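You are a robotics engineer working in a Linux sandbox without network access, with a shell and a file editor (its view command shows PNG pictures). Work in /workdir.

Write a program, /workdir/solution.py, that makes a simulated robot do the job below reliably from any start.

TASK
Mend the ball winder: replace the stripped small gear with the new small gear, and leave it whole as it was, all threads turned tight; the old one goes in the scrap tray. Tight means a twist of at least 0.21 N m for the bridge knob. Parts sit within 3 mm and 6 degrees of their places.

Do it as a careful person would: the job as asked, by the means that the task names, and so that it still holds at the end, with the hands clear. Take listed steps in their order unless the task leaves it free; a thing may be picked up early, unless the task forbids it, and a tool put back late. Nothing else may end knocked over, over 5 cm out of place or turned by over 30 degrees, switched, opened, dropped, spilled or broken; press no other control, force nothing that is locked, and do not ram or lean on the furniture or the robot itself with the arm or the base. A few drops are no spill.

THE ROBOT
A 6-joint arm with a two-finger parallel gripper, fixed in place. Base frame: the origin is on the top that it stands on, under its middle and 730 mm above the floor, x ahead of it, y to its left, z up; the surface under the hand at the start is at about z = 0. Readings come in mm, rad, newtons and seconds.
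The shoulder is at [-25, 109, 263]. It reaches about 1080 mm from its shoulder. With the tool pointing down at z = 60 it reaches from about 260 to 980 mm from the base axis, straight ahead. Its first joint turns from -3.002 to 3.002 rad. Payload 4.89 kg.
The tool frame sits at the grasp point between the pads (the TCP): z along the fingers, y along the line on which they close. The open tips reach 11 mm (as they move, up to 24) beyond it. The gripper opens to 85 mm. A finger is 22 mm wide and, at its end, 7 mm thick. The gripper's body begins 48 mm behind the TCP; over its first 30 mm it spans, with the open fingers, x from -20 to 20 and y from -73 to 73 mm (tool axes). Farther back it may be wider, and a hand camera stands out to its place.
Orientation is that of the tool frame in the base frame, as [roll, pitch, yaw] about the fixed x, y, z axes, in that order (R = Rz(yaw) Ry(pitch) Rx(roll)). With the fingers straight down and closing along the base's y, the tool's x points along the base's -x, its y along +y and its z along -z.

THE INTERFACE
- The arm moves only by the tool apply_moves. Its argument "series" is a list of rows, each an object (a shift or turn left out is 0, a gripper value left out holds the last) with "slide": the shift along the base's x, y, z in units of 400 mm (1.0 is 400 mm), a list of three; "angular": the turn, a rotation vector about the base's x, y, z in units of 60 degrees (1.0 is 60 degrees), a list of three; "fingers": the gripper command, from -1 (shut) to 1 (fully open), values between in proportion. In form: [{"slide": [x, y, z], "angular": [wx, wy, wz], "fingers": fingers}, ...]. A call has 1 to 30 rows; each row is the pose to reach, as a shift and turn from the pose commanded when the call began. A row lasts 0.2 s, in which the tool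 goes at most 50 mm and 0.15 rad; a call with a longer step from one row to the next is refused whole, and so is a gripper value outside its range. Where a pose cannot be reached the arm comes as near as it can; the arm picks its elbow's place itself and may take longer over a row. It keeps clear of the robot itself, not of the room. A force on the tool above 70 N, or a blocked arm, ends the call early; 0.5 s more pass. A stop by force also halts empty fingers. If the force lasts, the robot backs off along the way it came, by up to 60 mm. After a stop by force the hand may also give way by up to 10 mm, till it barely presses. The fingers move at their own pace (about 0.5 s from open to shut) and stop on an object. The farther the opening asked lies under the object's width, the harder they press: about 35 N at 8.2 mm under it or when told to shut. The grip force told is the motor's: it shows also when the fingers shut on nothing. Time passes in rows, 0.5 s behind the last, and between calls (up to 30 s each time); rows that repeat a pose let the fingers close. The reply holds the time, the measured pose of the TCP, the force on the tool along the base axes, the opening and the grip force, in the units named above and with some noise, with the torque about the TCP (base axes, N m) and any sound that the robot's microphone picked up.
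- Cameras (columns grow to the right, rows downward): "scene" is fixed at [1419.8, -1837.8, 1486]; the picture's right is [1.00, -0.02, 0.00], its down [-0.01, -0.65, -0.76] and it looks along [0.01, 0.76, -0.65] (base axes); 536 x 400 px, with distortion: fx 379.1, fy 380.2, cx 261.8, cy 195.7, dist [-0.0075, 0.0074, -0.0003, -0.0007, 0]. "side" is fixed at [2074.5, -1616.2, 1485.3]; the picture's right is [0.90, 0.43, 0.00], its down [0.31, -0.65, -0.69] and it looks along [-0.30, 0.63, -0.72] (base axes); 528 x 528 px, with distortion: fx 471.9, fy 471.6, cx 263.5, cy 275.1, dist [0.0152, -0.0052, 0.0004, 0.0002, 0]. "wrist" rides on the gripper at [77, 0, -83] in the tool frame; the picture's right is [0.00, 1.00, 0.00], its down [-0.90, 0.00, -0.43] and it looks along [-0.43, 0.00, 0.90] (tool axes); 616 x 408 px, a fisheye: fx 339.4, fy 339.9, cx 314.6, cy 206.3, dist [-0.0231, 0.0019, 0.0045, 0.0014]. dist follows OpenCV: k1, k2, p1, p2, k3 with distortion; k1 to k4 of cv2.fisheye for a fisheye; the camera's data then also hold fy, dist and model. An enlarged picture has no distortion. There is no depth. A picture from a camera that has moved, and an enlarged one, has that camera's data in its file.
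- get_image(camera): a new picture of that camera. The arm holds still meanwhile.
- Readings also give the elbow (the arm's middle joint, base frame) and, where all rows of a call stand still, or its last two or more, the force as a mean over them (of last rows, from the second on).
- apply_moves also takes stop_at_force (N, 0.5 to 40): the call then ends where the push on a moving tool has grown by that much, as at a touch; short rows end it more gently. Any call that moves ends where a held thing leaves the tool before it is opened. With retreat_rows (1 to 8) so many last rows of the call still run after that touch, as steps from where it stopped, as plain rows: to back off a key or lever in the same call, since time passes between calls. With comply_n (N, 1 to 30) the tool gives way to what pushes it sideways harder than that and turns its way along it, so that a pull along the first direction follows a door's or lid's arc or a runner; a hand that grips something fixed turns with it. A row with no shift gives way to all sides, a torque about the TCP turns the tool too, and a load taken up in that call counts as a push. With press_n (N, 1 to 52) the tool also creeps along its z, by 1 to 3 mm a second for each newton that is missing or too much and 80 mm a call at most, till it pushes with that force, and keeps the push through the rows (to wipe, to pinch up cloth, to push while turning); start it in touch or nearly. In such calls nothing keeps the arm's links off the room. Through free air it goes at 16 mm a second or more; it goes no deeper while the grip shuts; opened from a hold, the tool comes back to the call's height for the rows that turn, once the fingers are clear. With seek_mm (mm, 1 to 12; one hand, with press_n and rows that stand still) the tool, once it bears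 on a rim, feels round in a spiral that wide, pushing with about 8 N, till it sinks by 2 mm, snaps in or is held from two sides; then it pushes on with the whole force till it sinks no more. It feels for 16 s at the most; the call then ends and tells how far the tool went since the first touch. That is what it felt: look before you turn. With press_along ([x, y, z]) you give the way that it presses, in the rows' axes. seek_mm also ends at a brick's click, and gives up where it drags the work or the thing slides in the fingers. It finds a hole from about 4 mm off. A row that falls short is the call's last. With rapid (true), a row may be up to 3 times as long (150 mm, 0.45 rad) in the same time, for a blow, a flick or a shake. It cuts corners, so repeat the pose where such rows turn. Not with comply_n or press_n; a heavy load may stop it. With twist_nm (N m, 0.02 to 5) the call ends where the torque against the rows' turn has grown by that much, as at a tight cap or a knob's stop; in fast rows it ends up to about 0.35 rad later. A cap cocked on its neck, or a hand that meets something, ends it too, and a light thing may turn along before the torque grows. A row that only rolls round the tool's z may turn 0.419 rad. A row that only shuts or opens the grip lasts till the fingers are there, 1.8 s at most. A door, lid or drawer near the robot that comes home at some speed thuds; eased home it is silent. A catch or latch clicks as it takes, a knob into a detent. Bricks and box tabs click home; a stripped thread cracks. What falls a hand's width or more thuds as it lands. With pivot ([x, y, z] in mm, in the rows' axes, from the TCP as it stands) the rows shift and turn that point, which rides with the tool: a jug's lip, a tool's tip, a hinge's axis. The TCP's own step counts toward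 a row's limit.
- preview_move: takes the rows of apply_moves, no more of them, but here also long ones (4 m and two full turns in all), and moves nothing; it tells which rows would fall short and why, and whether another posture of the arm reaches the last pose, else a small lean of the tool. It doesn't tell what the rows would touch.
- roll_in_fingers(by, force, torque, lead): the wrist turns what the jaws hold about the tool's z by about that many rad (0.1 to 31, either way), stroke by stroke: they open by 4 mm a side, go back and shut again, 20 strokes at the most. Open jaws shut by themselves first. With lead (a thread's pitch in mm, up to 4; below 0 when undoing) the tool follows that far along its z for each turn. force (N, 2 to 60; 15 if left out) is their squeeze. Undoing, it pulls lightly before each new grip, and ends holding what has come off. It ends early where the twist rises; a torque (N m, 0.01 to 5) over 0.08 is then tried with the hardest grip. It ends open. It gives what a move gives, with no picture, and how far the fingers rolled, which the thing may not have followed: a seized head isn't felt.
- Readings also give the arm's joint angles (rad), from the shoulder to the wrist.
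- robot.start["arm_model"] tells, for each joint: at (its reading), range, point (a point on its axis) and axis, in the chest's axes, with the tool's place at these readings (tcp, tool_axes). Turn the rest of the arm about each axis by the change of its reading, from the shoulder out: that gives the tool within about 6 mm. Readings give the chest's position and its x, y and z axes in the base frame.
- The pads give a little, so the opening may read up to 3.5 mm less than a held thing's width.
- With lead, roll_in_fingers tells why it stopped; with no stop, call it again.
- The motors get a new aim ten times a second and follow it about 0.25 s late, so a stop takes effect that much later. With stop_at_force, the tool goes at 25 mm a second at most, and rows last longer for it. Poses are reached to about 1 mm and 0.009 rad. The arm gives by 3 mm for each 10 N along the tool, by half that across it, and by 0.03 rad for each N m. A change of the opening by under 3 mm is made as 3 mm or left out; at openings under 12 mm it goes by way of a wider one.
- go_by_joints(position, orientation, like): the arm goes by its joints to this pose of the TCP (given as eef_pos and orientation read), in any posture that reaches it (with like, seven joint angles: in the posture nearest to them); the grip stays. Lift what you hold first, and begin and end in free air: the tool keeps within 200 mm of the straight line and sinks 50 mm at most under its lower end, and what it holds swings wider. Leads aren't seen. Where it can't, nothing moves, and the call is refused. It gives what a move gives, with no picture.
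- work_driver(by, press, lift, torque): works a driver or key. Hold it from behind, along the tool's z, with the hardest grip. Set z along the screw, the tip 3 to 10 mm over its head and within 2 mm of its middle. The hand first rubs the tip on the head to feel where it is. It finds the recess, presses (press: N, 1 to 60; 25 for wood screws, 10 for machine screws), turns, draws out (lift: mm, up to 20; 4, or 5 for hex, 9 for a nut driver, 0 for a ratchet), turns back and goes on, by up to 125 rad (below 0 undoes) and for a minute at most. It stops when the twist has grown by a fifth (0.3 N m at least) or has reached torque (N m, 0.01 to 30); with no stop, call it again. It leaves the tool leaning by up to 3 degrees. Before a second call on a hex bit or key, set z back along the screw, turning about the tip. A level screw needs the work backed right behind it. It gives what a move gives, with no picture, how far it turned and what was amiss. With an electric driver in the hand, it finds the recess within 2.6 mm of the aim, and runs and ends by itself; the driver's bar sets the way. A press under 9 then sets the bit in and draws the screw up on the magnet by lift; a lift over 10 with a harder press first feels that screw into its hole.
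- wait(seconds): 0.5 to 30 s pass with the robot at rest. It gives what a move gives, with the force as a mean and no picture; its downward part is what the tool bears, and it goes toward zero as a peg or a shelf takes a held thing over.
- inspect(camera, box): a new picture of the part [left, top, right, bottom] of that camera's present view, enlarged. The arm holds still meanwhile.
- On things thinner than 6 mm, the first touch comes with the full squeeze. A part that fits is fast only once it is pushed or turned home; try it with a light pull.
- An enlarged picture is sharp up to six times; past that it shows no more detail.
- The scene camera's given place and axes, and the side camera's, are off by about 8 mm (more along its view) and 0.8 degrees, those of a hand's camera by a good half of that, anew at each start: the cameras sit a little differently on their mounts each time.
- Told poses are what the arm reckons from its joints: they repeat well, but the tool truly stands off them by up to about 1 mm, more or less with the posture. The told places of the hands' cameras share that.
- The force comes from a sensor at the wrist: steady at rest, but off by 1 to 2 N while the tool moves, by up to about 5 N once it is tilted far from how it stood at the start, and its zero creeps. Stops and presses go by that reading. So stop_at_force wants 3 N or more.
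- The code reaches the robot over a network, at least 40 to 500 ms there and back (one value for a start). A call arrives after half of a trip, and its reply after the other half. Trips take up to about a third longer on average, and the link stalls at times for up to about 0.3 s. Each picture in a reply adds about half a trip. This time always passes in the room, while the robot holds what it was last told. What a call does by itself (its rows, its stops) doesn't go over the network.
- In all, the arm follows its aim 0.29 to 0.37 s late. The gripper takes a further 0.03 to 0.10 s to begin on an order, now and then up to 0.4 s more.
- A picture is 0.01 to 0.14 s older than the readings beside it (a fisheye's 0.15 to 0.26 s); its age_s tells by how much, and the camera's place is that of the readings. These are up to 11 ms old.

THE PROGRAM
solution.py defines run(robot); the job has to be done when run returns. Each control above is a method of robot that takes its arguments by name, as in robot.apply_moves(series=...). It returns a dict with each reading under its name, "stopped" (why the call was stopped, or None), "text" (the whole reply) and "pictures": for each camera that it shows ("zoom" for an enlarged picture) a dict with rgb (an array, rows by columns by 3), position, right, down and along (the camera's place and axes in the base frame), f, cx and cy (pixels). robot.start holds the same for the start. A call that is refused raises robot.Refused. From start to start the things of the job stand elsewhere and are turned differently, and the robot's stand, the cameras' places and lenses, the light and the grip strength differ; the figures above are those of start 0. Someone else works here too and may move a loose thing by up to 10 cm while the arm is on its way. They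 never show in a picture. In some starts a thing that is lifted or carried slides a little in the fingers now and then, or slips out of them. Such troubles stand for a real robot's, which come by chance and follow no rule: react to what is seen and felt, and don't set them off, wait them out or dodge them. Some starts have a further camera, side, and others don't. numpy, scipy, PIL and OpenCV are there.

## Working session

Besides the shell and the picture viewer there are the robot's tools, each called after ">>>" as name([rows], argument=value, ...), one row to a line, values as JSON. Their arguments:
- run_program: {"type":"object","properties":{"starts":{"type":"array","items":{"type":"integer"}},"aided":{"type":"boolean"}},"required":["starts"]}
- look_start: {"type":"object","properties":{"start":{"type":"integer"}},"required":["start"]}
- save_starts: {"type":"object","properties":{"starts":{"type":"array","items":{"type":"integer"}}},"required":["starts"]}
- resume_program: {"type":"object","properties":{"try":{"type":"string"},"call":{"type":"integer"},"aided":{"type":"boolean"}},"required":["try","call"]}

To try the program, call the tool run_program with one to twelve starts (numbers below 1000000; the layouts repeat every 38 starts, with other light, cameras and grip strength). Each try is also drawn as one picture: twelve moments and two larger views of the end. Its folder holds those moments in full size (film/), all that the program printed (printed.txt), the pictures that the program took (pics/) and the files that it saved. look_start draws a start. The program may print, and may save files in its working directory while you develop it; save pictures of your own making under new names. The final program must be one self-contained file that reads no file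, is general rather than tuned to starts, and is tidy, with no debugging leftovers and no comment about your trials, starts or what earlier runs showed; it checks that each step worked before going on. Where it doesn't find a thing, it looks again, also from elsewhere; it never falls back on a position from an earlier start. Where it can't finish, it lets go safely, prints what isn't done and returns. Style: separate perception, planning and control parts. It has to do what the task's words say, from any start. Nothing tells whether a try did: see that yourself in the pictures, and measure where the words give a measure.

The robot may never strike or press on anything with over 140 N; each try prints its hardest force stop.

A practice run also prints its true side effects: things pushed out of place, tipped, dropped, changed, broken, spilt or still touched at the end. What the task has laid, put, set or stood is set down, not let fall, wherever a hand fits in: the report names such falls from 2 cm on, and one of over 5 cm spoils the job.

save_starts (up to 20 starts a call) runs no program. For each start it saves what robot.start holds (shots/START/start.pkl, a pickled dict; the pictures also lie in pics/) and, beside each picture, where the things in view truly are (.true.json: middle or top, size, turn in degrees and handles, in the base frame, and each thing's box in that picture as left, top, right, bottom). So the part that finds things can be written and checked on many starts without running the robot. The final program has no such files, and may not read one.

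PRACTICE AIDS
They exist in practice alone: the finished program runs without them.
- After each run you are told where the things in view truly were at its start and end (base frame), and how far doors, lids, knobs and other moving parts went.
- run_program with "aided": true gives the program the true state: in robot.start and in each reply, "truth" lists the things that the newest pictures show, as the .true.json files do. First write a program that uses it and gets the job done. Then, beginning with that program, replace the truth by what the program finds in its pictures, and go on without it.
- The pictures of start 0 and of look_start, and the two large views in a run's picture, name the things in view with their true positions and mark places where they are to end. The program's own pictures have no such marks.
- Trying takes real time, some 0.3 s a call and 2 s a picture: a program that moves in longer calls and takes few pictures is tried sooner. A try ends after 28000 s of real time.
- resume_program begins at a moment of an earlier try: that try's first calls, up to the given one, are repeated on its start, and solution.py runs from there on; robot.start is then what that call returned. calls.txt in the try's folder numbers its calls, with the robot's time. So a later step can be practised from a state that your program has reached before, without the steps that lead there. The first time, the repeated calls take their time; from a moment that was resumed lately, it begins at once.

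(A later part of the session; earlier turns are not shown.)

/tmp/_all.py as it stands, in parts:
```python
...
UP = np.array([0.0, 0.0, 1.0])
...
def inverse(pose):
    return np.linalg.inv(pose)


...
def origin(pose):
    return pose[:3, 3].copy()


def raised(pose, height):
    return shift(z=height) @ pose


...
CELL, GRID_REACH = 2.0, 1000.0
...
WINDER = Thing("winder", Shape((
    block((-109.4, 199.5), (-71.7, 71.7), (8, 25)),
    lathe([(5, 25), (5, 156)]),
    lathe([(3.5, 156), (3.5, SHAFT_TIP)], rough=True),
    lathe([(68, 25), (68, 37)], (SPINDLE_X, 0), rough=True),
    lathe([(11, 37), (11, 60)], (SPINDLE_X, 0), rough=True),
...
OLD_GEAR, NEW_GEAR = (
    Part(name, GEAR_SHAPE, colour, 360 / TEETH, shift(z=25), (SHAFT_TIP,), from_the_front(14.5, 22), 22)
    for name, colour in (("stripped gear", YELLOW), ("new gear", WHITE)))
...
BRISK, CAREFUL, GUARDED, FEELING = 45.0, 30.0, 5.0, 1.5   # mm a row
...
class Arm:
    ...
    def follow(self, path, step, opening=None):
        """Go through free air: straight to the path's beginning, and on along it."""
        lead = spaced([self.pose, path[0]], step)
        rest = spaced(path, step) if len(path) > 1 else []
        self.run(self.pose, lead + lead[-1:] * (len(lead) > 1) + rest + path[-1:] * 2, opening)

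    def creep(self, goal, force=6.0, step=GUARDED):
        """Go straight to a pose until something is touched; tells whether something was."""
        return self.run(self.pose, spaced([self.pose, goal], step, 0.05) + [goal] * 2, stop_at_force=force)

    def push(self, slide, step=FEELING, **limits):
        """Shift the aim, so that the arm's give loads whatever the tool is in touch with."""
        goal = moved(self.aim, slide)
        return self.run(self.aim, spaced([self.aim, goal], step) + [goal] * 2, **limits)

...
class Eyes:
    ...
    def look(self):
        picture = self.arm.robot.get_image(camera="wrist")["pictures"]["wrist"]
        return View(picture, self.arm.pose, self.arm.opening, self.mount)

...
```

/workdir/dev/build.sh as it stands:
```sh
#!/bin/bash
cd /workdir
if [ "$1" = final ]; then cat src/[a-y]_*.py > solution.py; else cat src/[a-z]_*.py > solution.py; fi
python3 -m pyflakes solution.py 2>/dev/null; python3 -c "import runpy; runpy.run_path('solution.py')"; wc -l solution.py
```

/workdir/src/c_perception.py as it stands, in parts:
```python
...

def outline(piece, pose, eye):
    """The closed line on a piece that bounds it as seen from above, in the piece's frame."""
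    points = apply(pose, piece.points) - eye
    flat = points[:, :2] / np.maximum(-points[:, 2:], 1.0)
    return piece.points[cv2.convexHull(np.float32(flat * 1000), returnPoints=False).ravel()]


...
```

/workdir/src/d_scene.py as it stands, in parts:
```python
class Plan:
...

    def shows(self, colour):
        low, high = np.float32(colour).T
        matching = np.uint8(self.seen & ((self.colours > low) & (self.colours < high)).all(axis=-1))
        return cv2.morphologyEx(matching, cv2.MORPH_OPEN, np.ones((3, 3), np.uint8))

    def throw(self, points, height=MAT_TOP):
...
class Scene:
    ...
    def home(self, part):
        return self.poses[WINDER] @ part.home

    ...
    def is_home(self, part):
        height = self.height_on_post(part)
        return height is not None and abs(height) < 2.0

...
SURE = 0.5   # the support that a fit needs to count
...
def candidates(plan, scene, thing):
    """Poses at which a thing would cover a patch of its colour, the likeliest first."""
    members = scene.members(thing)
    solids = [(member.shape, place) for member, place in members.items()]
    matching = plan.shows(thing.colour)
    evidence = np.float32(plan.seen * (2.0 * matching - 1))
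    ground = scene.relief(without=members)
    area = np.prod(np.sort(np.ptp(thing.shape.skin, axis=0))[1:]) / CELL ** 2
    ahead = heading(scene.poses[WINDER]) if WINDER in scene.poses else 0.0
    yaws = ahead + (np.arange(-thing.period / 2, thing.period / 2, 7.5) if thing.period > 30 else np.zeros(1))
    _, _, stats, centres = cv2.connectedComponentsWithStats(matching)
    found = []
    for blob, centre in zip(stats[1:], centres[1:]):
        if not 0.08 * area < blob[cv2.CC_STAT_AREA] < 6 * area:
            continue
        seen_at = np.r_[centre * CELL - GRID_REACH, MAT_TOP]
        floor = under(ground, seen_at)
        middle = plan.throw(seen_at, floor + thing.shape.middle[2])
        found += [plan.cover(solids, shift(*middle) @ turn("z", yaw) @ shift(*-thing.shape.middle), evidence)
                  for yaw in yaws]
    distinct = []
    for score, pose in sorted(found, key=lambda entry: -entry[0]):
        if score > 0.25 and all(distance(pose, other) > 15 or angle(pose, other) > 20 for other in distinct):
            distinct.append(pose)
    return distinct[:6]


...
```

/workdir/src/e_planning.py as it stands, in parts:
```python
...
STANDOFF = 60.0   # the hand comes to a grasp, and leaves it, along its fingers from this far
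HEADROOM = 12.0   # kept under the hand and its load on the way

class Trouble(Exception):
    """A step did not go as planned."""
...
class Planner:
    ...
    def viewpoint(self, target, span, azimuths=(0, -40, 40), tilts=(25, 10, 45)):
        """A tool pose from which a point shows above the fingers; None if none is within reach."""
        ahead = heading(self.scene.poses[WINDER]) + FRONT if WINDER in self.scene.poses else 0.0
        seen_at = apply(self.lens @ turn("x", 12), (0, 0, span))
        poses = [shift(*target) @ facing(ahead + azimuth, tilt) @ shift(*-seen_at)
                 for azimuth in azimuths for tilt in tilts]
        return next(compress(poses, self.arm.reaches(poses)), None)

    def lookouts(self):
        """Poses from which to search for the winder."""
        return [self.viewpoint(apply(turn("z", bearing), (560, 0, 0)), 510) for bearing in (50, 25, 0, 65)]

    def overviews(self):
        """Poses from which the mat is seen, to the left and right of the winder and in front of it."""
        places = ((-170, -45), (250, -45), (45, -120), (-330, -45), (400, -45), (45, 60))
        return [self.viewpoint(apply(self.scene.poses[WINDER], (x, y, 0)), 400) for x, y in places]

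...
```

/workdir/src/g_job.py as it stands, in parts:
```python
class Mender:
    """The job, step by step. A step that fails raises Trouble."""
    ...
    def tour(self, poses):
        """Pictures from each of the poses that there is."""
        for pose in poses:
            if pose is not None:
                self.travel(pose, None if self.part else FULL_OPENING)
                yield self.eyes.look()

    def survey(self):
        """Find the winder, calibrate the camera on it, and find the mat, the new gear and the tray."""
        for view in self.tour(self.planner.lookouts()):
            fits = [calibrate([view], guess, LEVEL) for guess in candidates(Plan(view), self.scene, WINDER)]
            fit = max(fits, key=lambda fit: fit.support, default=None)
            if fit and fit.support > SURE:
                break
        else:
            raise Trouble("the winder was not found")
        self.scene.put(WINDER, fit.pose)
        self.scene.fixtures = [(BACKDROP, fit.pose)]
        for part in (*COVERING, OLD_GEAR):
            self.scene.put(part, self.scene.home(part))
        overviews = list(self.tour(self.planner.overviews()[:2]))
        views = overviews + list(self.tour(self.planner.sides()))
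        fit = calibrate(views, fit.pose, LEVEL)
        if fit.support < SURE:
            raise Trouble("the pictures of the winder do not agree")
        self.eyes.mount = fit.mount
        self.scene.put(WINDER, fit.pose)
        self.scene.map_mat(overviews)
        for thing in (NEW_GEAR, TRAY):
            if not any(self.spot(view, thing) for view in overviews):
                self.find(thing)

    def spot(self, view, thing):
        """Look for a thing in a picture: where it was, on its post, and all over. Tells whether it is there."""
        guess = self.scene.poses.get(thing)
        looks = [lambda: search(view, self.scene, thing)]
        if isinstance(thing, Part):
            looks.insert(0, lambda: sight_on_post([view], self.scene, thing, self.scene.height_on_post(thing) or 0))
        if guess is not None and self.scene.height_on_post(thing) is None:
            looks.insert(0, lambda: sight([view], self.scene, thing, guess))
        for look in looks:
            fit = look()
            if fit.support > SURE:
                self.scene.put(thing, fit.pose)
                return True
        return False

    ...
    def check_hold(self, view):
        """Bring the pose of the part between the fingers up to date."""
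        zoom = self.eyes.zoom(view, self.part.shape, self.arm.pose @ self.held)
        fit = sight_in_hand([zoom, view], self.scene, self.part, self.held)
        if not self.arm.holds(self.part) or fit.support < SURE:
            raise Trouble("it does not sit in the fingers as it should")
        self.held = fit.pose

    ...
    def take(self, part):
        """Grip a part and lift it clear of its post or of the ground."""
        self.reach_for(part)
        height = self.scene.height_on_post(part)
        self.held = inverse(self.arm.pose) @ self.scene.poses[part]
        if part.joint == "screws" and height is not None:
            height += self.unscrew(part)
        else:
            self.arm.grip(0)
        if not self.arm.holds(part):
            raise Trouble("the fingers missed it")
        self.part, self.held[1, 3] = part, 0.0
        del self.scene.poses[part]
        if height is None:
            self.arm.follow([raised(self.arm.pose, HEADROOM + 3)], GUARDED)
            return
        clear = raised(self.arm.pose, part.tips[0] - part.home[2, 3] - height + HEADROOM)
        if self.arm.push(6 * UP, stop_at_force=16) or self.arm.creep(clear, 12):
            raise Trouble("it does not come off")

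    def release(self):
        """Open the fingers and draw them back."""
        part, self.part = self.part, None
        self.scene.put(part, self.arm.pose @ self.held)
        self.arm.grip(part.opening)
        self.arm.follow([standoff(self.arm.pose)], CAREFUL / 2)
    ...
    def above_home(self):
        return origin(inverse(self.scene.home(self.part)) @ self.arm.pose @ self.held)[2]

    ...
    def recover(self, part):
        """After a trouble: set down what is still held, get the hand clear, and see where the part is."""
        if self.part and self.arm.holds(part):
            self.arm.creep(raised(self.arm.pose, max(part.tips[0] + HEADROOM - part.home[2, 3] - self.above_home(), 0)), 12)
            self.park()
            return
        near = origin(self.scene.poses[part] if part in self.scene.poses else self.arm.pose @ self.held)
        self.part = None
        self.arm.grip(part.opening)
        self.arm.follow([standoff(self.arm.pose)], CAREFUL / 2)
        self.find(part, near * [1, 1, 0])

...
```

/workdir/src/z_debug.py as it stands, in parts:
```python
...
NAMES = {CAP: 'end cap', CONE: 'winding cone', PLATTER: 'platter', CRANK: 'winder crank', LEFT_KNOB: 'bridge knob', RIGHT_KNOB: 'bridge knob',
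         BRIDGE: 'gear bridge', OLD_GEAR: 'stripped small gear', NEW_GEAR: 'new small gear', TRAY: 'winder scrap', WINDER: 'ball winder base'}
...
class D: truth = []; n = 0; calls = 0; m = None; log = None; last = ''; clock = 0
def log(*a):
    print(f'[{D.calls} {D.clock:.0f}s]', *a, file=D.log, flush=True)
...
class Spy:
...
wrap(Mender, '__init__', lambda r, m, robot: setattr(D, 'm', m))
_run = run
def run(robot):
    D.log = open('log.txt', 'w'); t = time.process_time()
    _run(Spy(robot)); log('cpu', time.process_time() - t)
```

View /tmp/m.png

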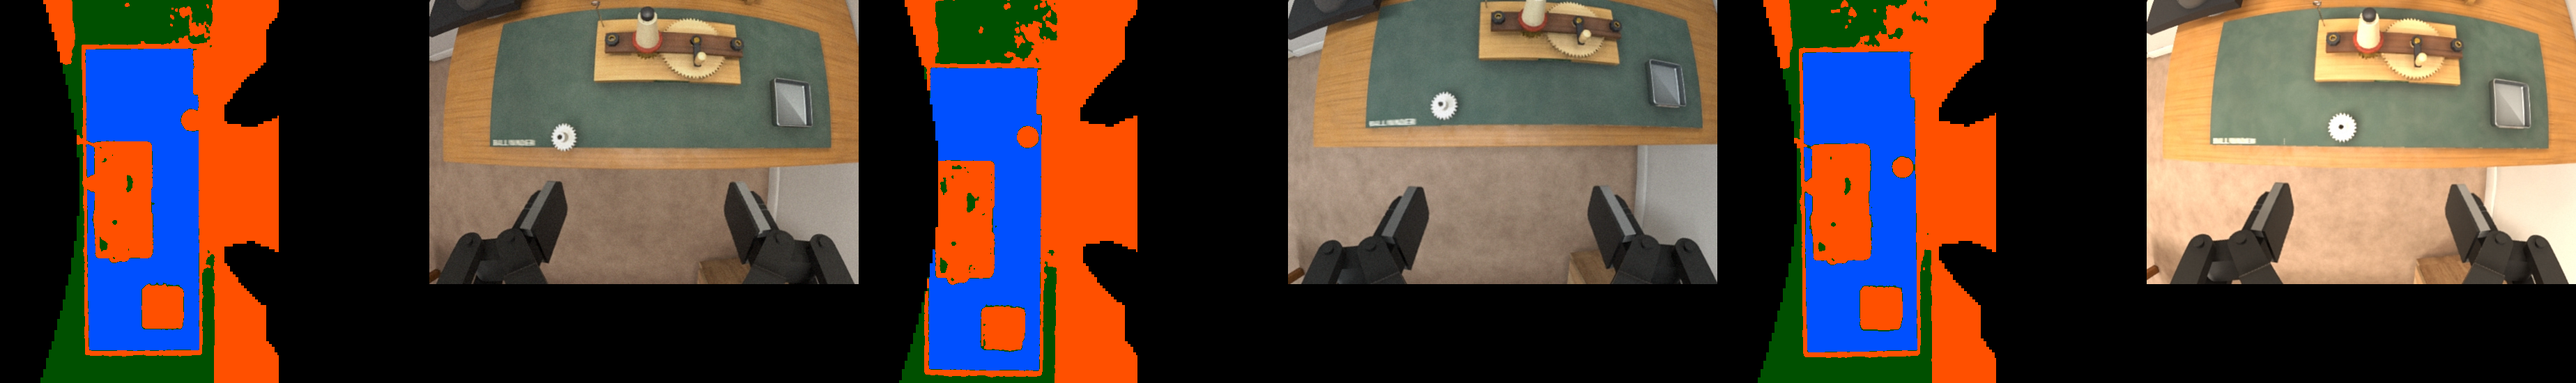

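```bash
cd /workdir && python3 - <<'E'
import re
def sub(f,a,b,n=1):
    s=open(f).read(); assert s.count(a)>=1,(f,a); open(f,'w').write(s.replace(a,b,n))
sub('src/d_scene.py','''    def shows(self, colour):
        low, high = np.float32(colour).T
        matching = np.uint8(self.seen & ((self.colours > low) & (self.colours < high)).all(axis=-1))
        return cv2.morphologyEx(matching, cv2.MORPH_OPEN, np.ones((3, 3), np.uint8))
''','''    def shows(self, colour, width=6.0):
        """The patches of a colour that are at least so wide."""
        matching = np.uint8(self.seen & within(self.colours, colour))
        matching = cv2.medianBlur(matching, round(width / CELL / 2) | 1)
        return cv2.morphologyEx(matching, cv2.MORPH_OPEN, np.ones((round(width / CELL),) * 2, np.uint8))
''')
sub('src/d_scene.py','matching = plan.shows(thing.colour)','matching = plan.shows(thing.colour, 50 if thing is WINDER else 6)')
sub('src/c_perception.py','''def outline(piece''','''def within(colours, bounds):
    low, high = np.float32(bounds).T
    return ((colours > low) & (colours < high)).all(axis=-1)


def outline(piece''')
sub('src/e_planning.py','for bearing in (50, 25, 0, 65)]','for bearing in (65, 45, 20, -5)]')
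sub('src/e_planning.py','HEADROOM = 12.0','HEADROOM = 15.0')
sub('src/g_job.py','if fit and fit.support > SURE:','if fit and fit.support > 0.65:')
sub('src/g_job.py','''        if isinstance(thing, Part):
            looks''','''        if isinstance(thing, Part) and not (thing is NEW_GEAR and self.scene.is_home(OLD_GEAR)):
            looks''')
sub('src/g_job.py','''        if height is None:
            self.arm.follow([raised(self.arm.pose, HEADROOM + 3)], GUARDED)
            return
        clear = raised(self.arm.pose, part.tips[0] - part.home[2, 3] - height + HEADROOM)
        if self.arm.push(6 * UP, stop_at_force=16) or self.arm.creep(clear, 12):
            raise Trouble("it does not come off")
''','''        if height is None:
            self.arm.follow([raised(self.arm.pose, HEADROOM + 3)], GUARDED)
            self.check_hold(self.eyes.look())
            return
        if part.joint == "snaps" and self.arm.push(14 * UP, stop_at_force=24):
            raise Trouble("it does not pop off")
        clear = part.tips[0] + HEADROOM - part.home[2, 3]
        while self.above_home() < clear - 4:
            if self.arm.creep(raised(self.arm.pose, clear - self.above_home()), 12):
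                raise Trouble("it does not come off")
            self.check_hold(self.eyes.look())
''')
sub('src/g_job.py','''            self.arm.creep(raised(self.arm.pose, max(part.tips[0] + HEADROOM - part.home[2, 3] - self.above_home(), 0)), 12)
''','''            near = np.hypot(*origin(inverse(self.scene.home(part)) @ self.arm.pose @ self.held)[:2]) < 15
            rise = part.tips[0] + HEADROOM - part.home[2, 3] - self.above_home() if near else HEADROOM
            self.arm.creep(raised(self.arm.pose, max(rise, 0)), 12)
''')
s=open('src/z_debug.py').read()
s=s.replace("_run = run\n","""def _stat(m, part, near=None):
    pass
_find = Mender.find
def find(m, thing, near=None):
    if isinstance(thing, Part) and near is not None and 'truth' in m.arm.robot.start:
        for v in m.tour([m.planner.viewpoint(near, 300)] + m.planner.overviews()[:3]):
            L = [t for t in D.truth if t['name'] == NAMES[thing]]
            log('LANDED', thing.name, [(t['centre'], t['yaw'], t['tilt']) for t in L])
            if any(t['tilt'] > 10 for t in L): D.bad = True
        if getattr(D, 'bad', 0): raise SystemExit
    return _find(m, thing, near)
Mender.find = find
_run = run
""").replace("    _run(Spy(robot)); log","    try: _run(Spy(robot))\n    except SystemExit: pass\n    log")
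open('src/z_debug.py','w').write(s)
E
dev/build.sh
```

```text
1466 solution.py
```

>>> run_program(starts=[21,1,3,4,5,6,7,8], aided=true)

```text
start 21: the program ran to its end; ended at 1183 s after 573 calls; force stops 0; side effects: none; picture: runs/023_start21/film.png
truly, at the start (base frame, mm): wooden gear middle [265.0, 525.0, 58.0], turned 90.0 degrees; new small gear middle [435.0, 379.0, 27.0], turned 24.0 degrees; gear bridge middle [265.0, 486.0, 61.0], turned 90.0 degrees; platter middle [265.0, 430.0, 75.0], turned 90.0 degrees; winding cone middle [265.0, 430.0, 122.0], turned 90.0 degrees; bridge knob middle [265.0, 362.0, 75.0], turned 90.0 degrees; bridge knob middle [265.0, 610.0, 75.0], turned 90.0 degrees; winder crank middle [288.0, 525.0, 95.0], turned 90.0 degrees; end cap middle [265.0, 430.0, 174.0], turned 90.0 degrees; stripped small gear middle [265.0, 430.0, 52.0], turned 90.0 degrees; winder scrap top [370.0, 770.0, 13.0], turned 90.0 degrees; ball winder base middle [265.0, 475.0, 93.0], turned 90.0 degrees; ball winder kit board middle [310.0, 480.0, 5.0], turned 90.0 degrees; ball winder leaflet middle [7.0, 480.0, 213.0], turned 90.0 degrees; scrap tray middle [370.0, 770.0, 23.0], turned 90.0 degrees
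truly, at the end (base frame, mm): wooden gear middle [264.0, 524.0, 58.0], turned 89.0 degrees; new small gear middle [264.0, 429.0, 52.0], turned 24.0 degrees; gear bridge middle [264.0, 485.0, 61.0], turned 89.0 degrees; platter middle [264.0, 429.0, 75.0], turned 84.0 degrees; winding cone middle [264.0, 429.0, 122.0], turned 90.0 degrees; bridge knob middle [263.0, 361.0, 75.0], turned 127.0 degrees; bridge knob middle [265.0, 609.0, 75.0], turned 127.0 degrees; winder crank middle [287.0, 524.0, 95.0], turned 90.0 degrees; end cap middle [264.0, 429.0, 174.0], turned 89.0 degrees; stripped small gear middle [369.0, 770.0, 31.0], turned 57.0 degrees; winder scrap top [371.0, 770.0, 13.0], turned 90.0 degrees; ball winder base middle [264.0, 474.0, 93.0], turned 90.0 degrees; ball winder kit board middle [311.0, 480.0, 5.0], turned 90.0 degrees; ball winder leaflet middle [7.0, 480.0, 213.0], turned 90.0 degrees; scrap tray middle [371.0, 770.0, 23.0], turned 90.0 degrees
The winder is mended.

start 1: the program ran to its end; ended at 16 s after 8 calls; force stops 0; side effects: none; picture: runs/023_start1/film.png
truly, at the start (base frame, mm): wooden gear middle [265.0, 525.0, 58.0], turned 90.0 degrees; new small gear middle [435.0, 164.0, 27.0], turned -21.0 degrees; gear bridge middle [265.0, 486.0, 61.0], turned 90.0 degrees; platter middle [265.0, 430.0, 75.0], turned 90.0 degrees; winding cone middle [265.0, 430.0, 122.0], turned 90.0 degrees; bridge knob middle [265.0, 362.0, 75.0], turned 90.0 degrees; bridge knob middle [265.0, 610.0, 75.0], turned 90.0 degrees; winder crank middle [288.0, 525.0, 95.0], turned 90.0 degrees; end cap middle [265.0, 430.0, 174.0], turned 90.0 degrees; stripped small gear middle [265.0, 430.0, 52.0], turned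 90.0 degrees; winder scrap top [292.0, 706.0, 13.0], turned 94.0 degrees; ball winder leaflet middle [7.0, 480.0, 213.0], turned 90.0 degrees; ball winder base middle [265.0, 475.0, 93.0], turned 90.0 degrees
truly, at the end (base frame, mm): wooden gear middle [265.0, 525.0, 58.0], turned 90.0 degrees; new small gear middle [435.0, 164.0, 27.0], turned -21.0 degrees; gear bridge middle [265.0, 486.0, 61.0], turned 90.0 degrees; platter middle [265.0, 430.0, 75.0], turned 90.0 degrees; winding cone middle [265.0, 430.0, 122.0], turned 90.0 degrees; bridge knob middle [265.0, 362.0, 75.0], turned 90.0 degrees; bridge knob middle [265.0, 610.0, 75.0], turned 90.0 degrees; winder crank middle [288.0, 525.0, 95.0], turned 90.0 degrees; end cap middle [265.0, 430.0, 174.0], turned 90.0 degrees; stripped small gear middle [265.0, 430.0, 52.0], turned 90.0 degrees; winder scrap top [292.0, 706.0, 13.0], turned 94.0 degrees
Not done: the winder was not found.

start 3: the program ran to its end; ended at 1136 s after 581 calls; force stops 0; side effects: none; picture: runs/023_start3/film.png
truly, at the start (base frame, mm): wooden gear middle [265.0, 525.0, 58.0], turned 90.0 degrees; new small gear middle [301.0, 223.0, 27.0], turned 84.0 degrees; gear bridge middle [265.0, 486.0, 61.0], turned 90.0 degrees; platter middle [265.0, 430.0, 75.0], turned 90.0 degrees; winding cone middle [265.0, 430.0, 122.0], turned 90.0 degrees; bridge knob middle [265.0, 362.0, 75.0], turned 90.0 degrees; bridge knob middle [265.0, 610.0, 75.0], turned 90.0 degrees; winder crank middle [288.0, 525.0, 95.0], turned 90.0 degrees; end cap middle [265.0, 430.0, 174.0], turned 90.0 degrees; stripped small gear middle [265.0, 430.0, 52.0], turned 90.0 degrees; winder scrap top [370.0, 770.0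, 13.0], turned 90.0 degrees; ball winder leaflet middle [3.0, 480.0, 213.0], turned 90.0 degrees
truly, at the end (base frame, mm): wooden gear middle [263.0, 523.0, 58.0], turned 89.0 degrees; new small gear middle [263.0, 429.0, 52.0], turned 89.0 degrees; gear bridge middle [263.0, 484.0, 61.0], turned 90.0 degrees; platter middle [262.0, 428.0, 75.0], turned 89.0 degrees; winding cone middle [263.0, 428.0, 122.0], turned 90.0 degrees; bridge knob middle [262.0, 360.0, 75.0], turned 122.0 degrees; bridge knob middle [265.0, 608.0, 75.0], turned 147.0 degrees; winder crank middle [286.0, 523.0, 95.0], turned 89.0 degrees; end cap middle [263.0, 428.0, 174.0], turned 88.0 degrees; stripped small gear middle [369.0, 768.0, 31.0], turned 74.0 degrees; winder scrap top [371.0, 770.0, 13.0], turned 90.0 degrees; ball winder base middle [263.0, 473.0, 93.0], turned 89.0 degrees; ball winder kit board middle [311.0, 480.0, 5.0], turned 90.0 degrees; ball winder leaflet middle [3.0, 480.0, 213.0], turned 90.0 degrees; scrap tray middle [371.0, 770.0, 23.0], turned 90.0 degrees
The winder is mended.

start 4: the program ran to its end; ended at 1102 s after 574 calls; force stops 0; side effects: none; picture: runs/023_start4/film.png
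truly, at the start (base frame, mm): wooden gear middle [265.0, 525.0, 58.0], turned 90.0 degrees; new small gear middle [316.0, 166.0, 27.0], turned -80.0 degrees; gear bridge middle [265.0, 486.0, 61.0], turned 90.0 degrees; platter middle [265.0, 430.0, 75.0], turned 90.0 degrees; winding cone middle [265.0, 430.0, 122.0], turned 90.0 degrees; bridge knob middle [265.0, 362.0, 75.0], turned 90.0 degrees; winder crank middle [288.0, 525.0, 95.0], turned 90.0 degrees; end cap middle [265.0, 430.0, 174.0], turned 90.0 degrees; stripped small gear middle [265.0, 430.0, 52.0], turned 90.0 degrees; winder scrap top [370.0, 770.0, 13.0], turned 90.0 degrees; ball winder leaflet middle [7.0, 480.0, 213.0], turned 90.0 degrees
truly, at the end (base frame, mm): wooden gear middle [263.0, 524.0, 58.0], turned 89.0 degrees; new small gear middle [263.0, 429.0, 52.0], turned -74.0 degrees; gear bridge middle [263.0, 485.0, 61.0], turned 89.0 degrees; platter middle [263.0, 429.0, 75.0], turned 89.0 degrees; winding cone middle [262.0, 429.0, 122.0], turned 89.0 degrees; bridge knob middle [262.0, 361.0, 75.0], turned 131.0 degrees; bridge knob middle [265.0, 609.0, 75.0], turned 130.0 degrees; winder crank middle [286.0, 524.0, 95.0], turned 89.0 degrees; end cap middle [262.0, 429.0, 174.0], turned 89.0 degrees; stripped small gear middle [370.0, 771.0, 31.0], turned 74.0 degrees; winder scrap top [371.0, 771.0, 13.0], turned 90.0 degrees; ball winder base middle [263.0, 474.0, 93.0], turned 89.0 degrees; ball winder kit board middle [311.0, 481.0, 5.0], turned 90.0 degrees; ball winder leaflet middle [7.0, 480.0, 213.0], turned 90.0 degrees; scrap tray middle [371.0, 771.0, 23.0], turned 90.0 degrees
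The winder is mended.

start 5: the program ran to its end; ended at 1089 s after 573 calls; force stops 0; side effects: none; picture: runs/023_start5/film.png
truly, at the start (base frame, mm): wooden gear middle [265.0, 575.0, 58.0], turned 90.0 degrees; new small gear middle [442.0, 335.0, 27.0], turned 58.0 degrees; gear bridge middle [265.0, 536.0, 61.0], turned 90.0 degrees; platter middle [265.0, 480.0, 75.0], turned 90.0 degrees; winding cone middle [265.0, 480.0, 122.0], turned 90.0 degrees; bridge knob middle [265.0, 412.0, 75.0], turned 90.0 degrees; bridge knob middle [265.0, 660.0, 75.0], turned 90.0 degrees; winder crank middle [288.0, 575.0, 95.0], turned 90.0 degrees; end cap middle [265.0, 480.0, 174.0], turned 90.0 degrees; stripped small gear middle [265.0, 480.0, 52.0], turned 90.0 degrees; winder scrap top [370.0, 820.0, 13.0], turned 90.0 degrees; ball winder leaflet middle [5.0, 529.0, 213.0], turned 89.0 degrees
truly, at the end (base frame, mm): wooden gear middle [264.0, 574.0, 58.0], turned 90.0 degrees; new small gear middle [264.0, 479.0, 52.0], turned 57.0 degrees; gear bridge middle [264.0, 535.0, 61.0], turned 90.0 degrees; platter middle [264.0, 479.0, 75.0], turned 90.0 degrees; winding cone middle [264.0, 479.0, 122.0], turned 89.0 degrees; bridge knob middle [263.0, 411.0, 75.0], turned -179.0 degrees; bridge knob middle [265.0, 659.0, 75.0], turned -176.0 degrees; winder crank middle [287.0, 574.0, 95.0], turned 90.0 degrees; end cap middle [264.0, 479.0, 174.0], turned 89.0 degrees; stripped small gear middle [369.0, 818.0, 31.0], turned 57.0 degrees; winder scrap top [370.0, 820.0, 13.0], turned 90.0 degrees; ball winder base middle [264.0, 524.0, 93.0], turned 90.0 degrees; ball winder kit board middle [310.0, 530.0, 5.0], turned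 90.0 degrees; ball winder leaflet middle [5.0, 529.0, 213.0], turned 89.0 degrees; scrap tray middle [370.0, 820.0, 23.0], turned 90.0 degrees
The winder is mended.

start 6: the program ran to its end; ended at 1145 s after 573 calls; force stops 0; side effects: none; picture: runs/023_start6/film.png
truly, at the start (base frame, mm): wooden gear middle [265.0, 575.0, 58.0], turned 90.0 degrees; new small gear middle [341.0, 233.0, 27.0], turned -52.0 degrees; gear bridge middle [265.0, 536.0, 61.0], turned 90.0 degrees; platter middle [265.0, 480.0, 75.0], turned 90.0 degrees; winding cone middle [265.0, 480.0, 122.0], turned 90.0 degrees; bridge knob middle [265.0, 412.0, 75.0], turned 90.0 degrees; bridge knob middle [265.0, 660.0, 75.0], turned 90.0 degrees; winder crank middle [288.0, 575.0, 95.0], turned 90.0 degrees; end cap middle [265.0, 480.0, 174.0], turned 90.0 degrees; stripped small gear middle [265.0, 480.0, 52.0], turned 90.0 degrees; winder scrap top [370.0, 820.0, 13.0], turned 90.0 degrees; ball winder leaflet middle [9.0, 531.0, 213.0], turned 91.0 degrees
truly, at the end (base frame, mm): wooden gear middle [265.0, 574.0, 58.0], turned 90.0 degrees; new small gear middle [265.0, 479.0, 52.0], turned -58.0 degrees; gear bridge middle [265.0, 535.0, 61.0], turned 90.0 degrees; platter middle [265.0, 479.0, 75.0], turned 90.0 degrees; winding cone middle [265.0, 479.0, 122.0], turned 90.0 degrees; bridge knob middle [265.0, 411.0, 75.0], turned -175.0 degrees; bridge knob middle [265.0, 659.0, 75.0], turned 138.0 degrees; winder crank middle [288.0, 574.0, 95.0], turned 90.0 degrees; end cap middle [265.0, 479.0, 174.0], turned 89.0 degrees; stripped small gear middle [369.0, 818.0, 31.0], turned 57.0 degrees; winder scrap top [371.0, 820.0, 13.0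], turned 90.0 degrees; ball winder base middle [265.0, 524.0, 93.0], turned 90.0 degrees; ball winder kit board middle [311.0, 530.0, 5.0], turned 90.0 degrees; ball winder leaflet middle [9.0, 531.0, 213.0], turned 91.0 degrees; scrap tray middle [371.0, 820.0, 23.0], turned 90.0 degrees
The winder is mended.

start 7: the program ran to its end; ended at 1257 s after 595 calls; force stops 0; side effects: none; picture: runs/023_start7/film.png
truly, at the start (base frame, mm): wooden gear middle [265.0, 475.0, 58.0], turned 90.0 degrees; new small gear middle [391.0, 114.0, 27.0], turned 60.0 degrees; gear bridge middle [265.0, 436.0, 61.0], turned 90.0 degrees; platter middle [265.0, 380.0, 75.0], turned 90.0 degrees; winding cone middle [265.0, 380.0, 122.0], turned 90.0 degrees; bridge knob middle [265.0, 312.0, 75.0], turned 90.0 degrees; bridge knob middle [265.0, 560.0, 75.0], turned 90.0 degrees; winder crank middle [288.0, 475.0, 95.0], turned 90.0 degrees; end cap middle [265.0, 380.0, 174.0], turned 90.0 degrees; stripped small gear middle [265.0, 380.0, 52.0], turned 90.0 degrees; winder scrap top [370.0, 720.0, 13.0], turned 90.0 degrees; ball winder base middle [265.0, 425.0, 93.0], turned 90.0 degrees; ball winder kit board middle [310.0, 430.0, 5.0], turned 90.0 degrees; scrap tray middle [370.0, 720.0, 23.0], turned 90.0 degrees
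truly, at the end (base frame, mm): wooden gear middle [263.0, 475.0, 58.0], turned 89.0 degrees; new small gear middle [263.0, 380.0, 52.0], turned 57.0 degrees; gear bridge middle [263.0, 437.0, 61.0], turned 89.0 degrees; platter middle [263.0, 380.0, 75.0], turned 88.0 degrees; winding cone middle [263.0, 380.0, 122.0], turned 90.0 degrees; bridge knob middle [262.0, 312.0, 75.0], turned 132.0 degrees; bridge knob middle [264.0, 560.0, 75.0], turned 128.0 degrees; winder crank middle [286.0, 475.0, 95.0], turned 90.0 degrees; end cap middle [263.0, 380.0, 174.0], turned 90.0 degrees; stripped small gear middle [370.0, 720.0, 31.0], turned 73.0 degrees; winder scrap top [371.0, 721.0, 13.0], turned 90.0 degrees; ball winder base middle [263.0, 425.0, 93.0], turned 89.0 degrees; ball winder kit board middle [311.0, 431.0, 5.0], turned 90.0 degrees; ball winder leaflet middle [5.0, 431.0, 213.0], turned 90.0 degrees; scrap tray middle [371.0, 721.0, 23.0], turned 90.0 degrees
left bridge knob: it does not sit in the fingers as it should
The winder is mended.

start 8: the program ran to its end; ended at 1254 s after 614 calls; force stops 0; side effects: none; picture: runs/023_start8/film.png
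truly, at the start (base frame, mm): wooden gear middle [265.0, 525.0, 58.0], turned 90.0 degrees; new small gear middle [424.0, 334.0, 27.0], turned 14.0 degrees; gear bridge middle [265.0, 486.0, 61.0], turned 90.0 degrees; platter middle [265.0, 430.0, 75.0], turned 90.0 degrees; winding cone middle [265.0, 430.0, 122.0], turned 90.0 degrees; bridge knob middle [265.0, 362.0, 75.0], turned 90.0 degrees; bridge knob middle [265.0, 610.0, 75.0], turned 90.0 degrees; winder crank middle [288.0, 525.0, 95.0], turned 90.0 degrees; end cap middle [265.0, 430.0, 174.0], turned 90.0 degrees; stripped small gear middle [265.0, 430.0, 52.0], turned 90.0 degrees; winder scrap top [370.0, 770.0, 13.0], turned 90.0 degrees; ball winder leaflet middle [7.0, 480.0, 213.0], turned 90.0 degrees; ball winder base middle [265.0, 475.0, 93.0], turned 90.0 degrees; ball winder kit board middle [310.0, 480.0, 5.0], turned 90.0 degrees
truly, at the end (base frame, mm): wooden gear middle [264.0, 524.0, 58.0], turned 90.0 degrees; new small gear middle [264.0, 429.0, 52.0], turned 24.0 degrees; gear bridge middle [264.0, 485.0, 61.0], turned 90.0 degrees; platter middle [263.0, 429.0, 75.0], turned 88.0 degrees; winding cone middle [264.0, 430.0, 122.0], turned 89.0 degrees; bridge knob middle [263.0, 361.0, 75.0], turned 138.0 degrees; bridge knob middle [265.0, 609.0, 75.0], turned 135.0 degrees; winder crank middle [287.0, 524.0, 95.0], turned 89.0 degrees; end cap middle [264.0, 429.0, 174.0], turned 89.0 degrees; stripped small gear middle [370.0, 768.0, 31.0], turned 57.0 degrees; winder scrap top [371.0, 770.0, 13.0], turned 90.0 degrees; ball winder base middle [264.0, 474.0, 93.0], turned 90.0 degrees; ball winder kit board middle [311.0, 480.0, 5.0], turned 90.0 degrees; ball winder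 leaflet middle [7.0, 480.0, 213.0], turned 90.0 degrees; scrap tray middle [371.0, 770.0, 23.0], turned 90.0 degrees
stripped gear: the arm finds no way there
stripped gear: the arm finds no way there
The winder is mended.
```

```bash
cd /workdir && cut -c1-170 runs/023_start1/log.txt | head -20; grep -B9 -A3 TROUBLE runs/023_start7/log.txt | cut -c1-200;  grep -B7 -A3 TROUBLE runs/023_start8/log.txt | cut -c1-200; tail -1 runs/023_start*/log.txt | grep cpu
```

```text
[1 3s]     . apply 12  p [373.5 507.2 391.7] f [-0.1 -0.8 -0. ] tz -0.04 w 85.1 0.0   
[2 3s]   calibrate 1 0.58 [-0.4 -0.2 10.4  0.5  0.3 -0. ] at [262.  500.2  92.6] err [-3.  25.2 -0.4] yaw -90.0/90.0 lean 0.0/0
[2 3s]   calibrate 1 0.49 [ 0.4  1.8 10.4  0.5  0.4 -0. ] at [264.2 497.   92.6] err [-0.8 22.  -0.4] yaw 90.0/90.0 lean 0.0/0
[2 3s]   calibrate 1 0.14 [-0.4 -0.6  0.2  0.1 -0.1  0. ] at [547.3 479.9  92.5] err [282.3   4.9  -0.5] yaw 89.6/90.0 lean 0.0/0
[2 3s]   calibrate 1 0.14 [-0.5 -0.7  0.1  0.1 -0.1  0. ] at [547.  491.7  92.5] err [282.   16.7  -0.5] yaw -90.4/90.0 lean 0.0/0
[2 3s]   calibrate 1 0.14 [ 1.  -0.5  0.1  0.1  0.3  0.3] at [547.9 523.9  92.5] err [282.9  48.9  -0.5] yaw 89.2/90.0 lean 0.0/0
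[2 3s]   calibrate 1 0.03 [-0.1 -0.5  0.3  0.1 -0.   0. ] at [553.9 516.5  92.5] err [288.9  41.5  -0.5] yaw -104.2/90.0 lean 0.0/0
[3 8s]     . apply 8  p [533.3 395.3 392.4] f [ 0.  -0.7 -0.5] tz -0.02 w 85.1 0.0   
[4 8s]   calibrate 1 0.21 [ 1.4  0.5  1.2  0.2 -0.1  0. ] at [276.4 483.3  92.5] lean 0.0 (no truth)
[4 8s]   calibrate 1 0.17 [-1.9  1.6 -9.   0.4  0.8 -0.1] at [270.1 496.5  92.4] lean 0.0 (no truth)
[4 8s]   calibrate 1 0.17 [ 0.1  0.5 -0.8  0.1  0.2 -0.1] at [277.5 537.4  92.5] lean 0.0 (no truth)
[4 8s]   calibrate 1 0.15 [ 0.6 -0.2 -0.5  0.2  0.2 -0.1] at [276.6 536.4  92.5] lean 0.0 (no truth)
[4 8s]   calibrate 1 0.19 [ 0.3  1.1 -2.7  0.3 -0.   0.1] at [272.7 487.5  92.5] lean 0.0 (no truth)
[4 8s]   calibrate 1 0.15 [ 0.6 -0.4  0.4 -0.  -0.   0. ] at [279.2 486.7  92.5] lean 0.0 (no truth)
[5 12s]     . apply 9  p [662.6 191.2 391.9] f [-0.2 -0.6 -0.5] tz -0.02 w 85.1 0.1   
[7 16s]     . apply 9  p [694.7 -49.  392.1] f [-0.2 -0.7 -0.5] tz -0.02 w 85.1 0.0   
[8 16s] TROUBLE the winder was not found <- _run_code/<module>/run/run/mend/survey
[8 16s] cpu 4.338593868
[218 448s]     . apply 9  p [263.  312.8 105.2] f [-4.4  0.3 -8.4] tz -0.03 w 27.2 41.6   
[219 451s]     . apply 9  p [264.8 312.9 104.6] f [ 0.1 -0.4 -0.6] tz 0.0 w 38.0 0.1   
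[220 453s]     . apply 3  p [264.9 312.7 104.7] f [ 0.3 -1.2  0.1] tz 0.0 w 27.6 41.4   
[221 456s]     . apply 9  p [263.1 312.5 105.3] f [-1.8 -1.9 -8.8] tz -0.03 w 27.6 42.1   
[222 458s]     . apply 9  p [264.7 313.3 105.3] f [ 0.3 -0.4 -0.4] tz -0.01 w 38.4 0.0   
[223 460s]     . apply 3  p [265.  312.7 105.4] f [ 1.1 -2.5 -0.1] tz 0.0 w 28.1 42.0   
[224 463s]     . apply 9  p [263.7 313.2 108.9] f [-2.9 -1.6 -1.6] tz 0.0 w 28.1 41.6   
[225 465s]     . apply 5 {'stop_at_force': 12} p [264.4 313.3 124.2] f [ 0.2 -0.4 -1. ] tz 0.0 w 28.1 41.4   
[227 465s]   inhand v_0227 left bridge knob 0.34 slid [-3.1  0.2  4.6  0.  14.4  0. ] at [262.4 314.2  98.8] err [-3.6  1.2 -2.2] yaw -139.7/159.0 lean 14.5/0
[227 465s] TROUBLE it does not sit in the fingers as it should <- run/mend/move/take/check_hold
[227 465s] RECOVER left bridge knob left bridge knob
[228 467s]     . apply 3 {'stop_at_force': 12} p [264.5 313.3 124.2] f [ 0.2 -0.4 -1.1] tz -0.01 w 28.1 41.8   
[228 467s] PARK left bridge knob
[263 520s]   sight v_0263 stripped gear 0.82 moved [ 0.2  0.4 -0. ] at [264.5 430.1  52.1] err [0.5 1.1 0.1] yaw 90.1/90.0 lean 0.0/0
[264 522s]     . apply 3 {'stop_at_force': 6.0} p [277.2 429.8  72. ] f [-0.2  1.7 -0.9] tz 0.14 w 36.3 0.1   
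[265 524s]     . apply 3  p [277.3 429.7  72. ] f [ 0.1  1.3 -0.4] tz 0.28 w 22.1 42.8   
[266 531s]     . apply 30 {'stop_at_force': 12} p [277.1 429.7 218.6] f [-0.6  1.2 -1.1] tz 0.12 w 22.1 42.1   
[267 532s]     . apply 4 {'stop_at_force': 12} p [277.1 429.9 228.8] f [-0.6  1.9 -0.9] tz 0.2 w 22.1 43.0   
[269 532s]   inhand v_0269 stripped gear 0.77 slid [ 0.1  0.5  0.  -0.3  0.  -0.3] at [264.4 430.4 208.9] err [ 0.4  0.4 -0.1] yaw 90.1/90.0 lean 0.2/0
[269 532s] SCRAP stripped gear
[269 532s] TROUBLE the arm finds no way there <- mend/move/scrap/travel/route
[269 532s] RECOVER stripped gear stripped gear
[270 535s]     . apply 3 {'stop_at_force': 12} p [277.1 429.9 228.8] f [-0.7  1.9 -1.1] tz 0.2 w 22.1 42.5   
[270 535s] PARK stripped gear
--
[283 557s]     . apply 15 {'stop_at_force': 6.0} p [223.  247.7  46.3] f [-0.1  1.5 -0.5] tz 0.14 w 35.7 0.0   
[285 557s]   sight v_0285 stripped gear 0.75 moved [ 0.2 -0.2  0.1] at [211.  247.9  27.5] err [-0.  -0.1  0.5] yaw 90.3/90.0 lean 0.0/0
[286 560s]     . apply 3 {'stop_at_force': 6.0} p [224.1 247.7  47.2] f [-0.1  1.8 -0.5] tz 0.16 w 35.7 0.0   
[287 561s]     . apply 3  p [224.1 247.7  47.3] f [-0.5  1.7  0.1] tz 0.17 w 22.1 43.0   
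[288 564s]     . apply 7  p [223.8 247.7  65.2] f [-0.3  1.8 -1. ] tz 0.18 w 22.1 42.7   
[290 564s]   inhand v_0290 stripped gear 0.74 slid [-0.2  0.9 -0.1 -0.2 -0.  -0.3] at [210.8 248.5  45.4] err [-0.2  0.5  0.4] yaw 90.4/90.0 lean 0.3/0
[290 564s] SCRAP stripped gear
[290 564s] TROUBLE the arm finds no way there <- mend/move/scrap/travel/route
[290 564s] RECOVER stripped gear stripped gear
[291 567s]     . apply 6 {'stop_at_force': 12} p [223.7 247.9  80.3] f [-0.1  1.9 -1. ] tz 0.18 w 22.1 43.0   
[291 567s] PARK stripped geartail: option used in invalid context -- 1
```

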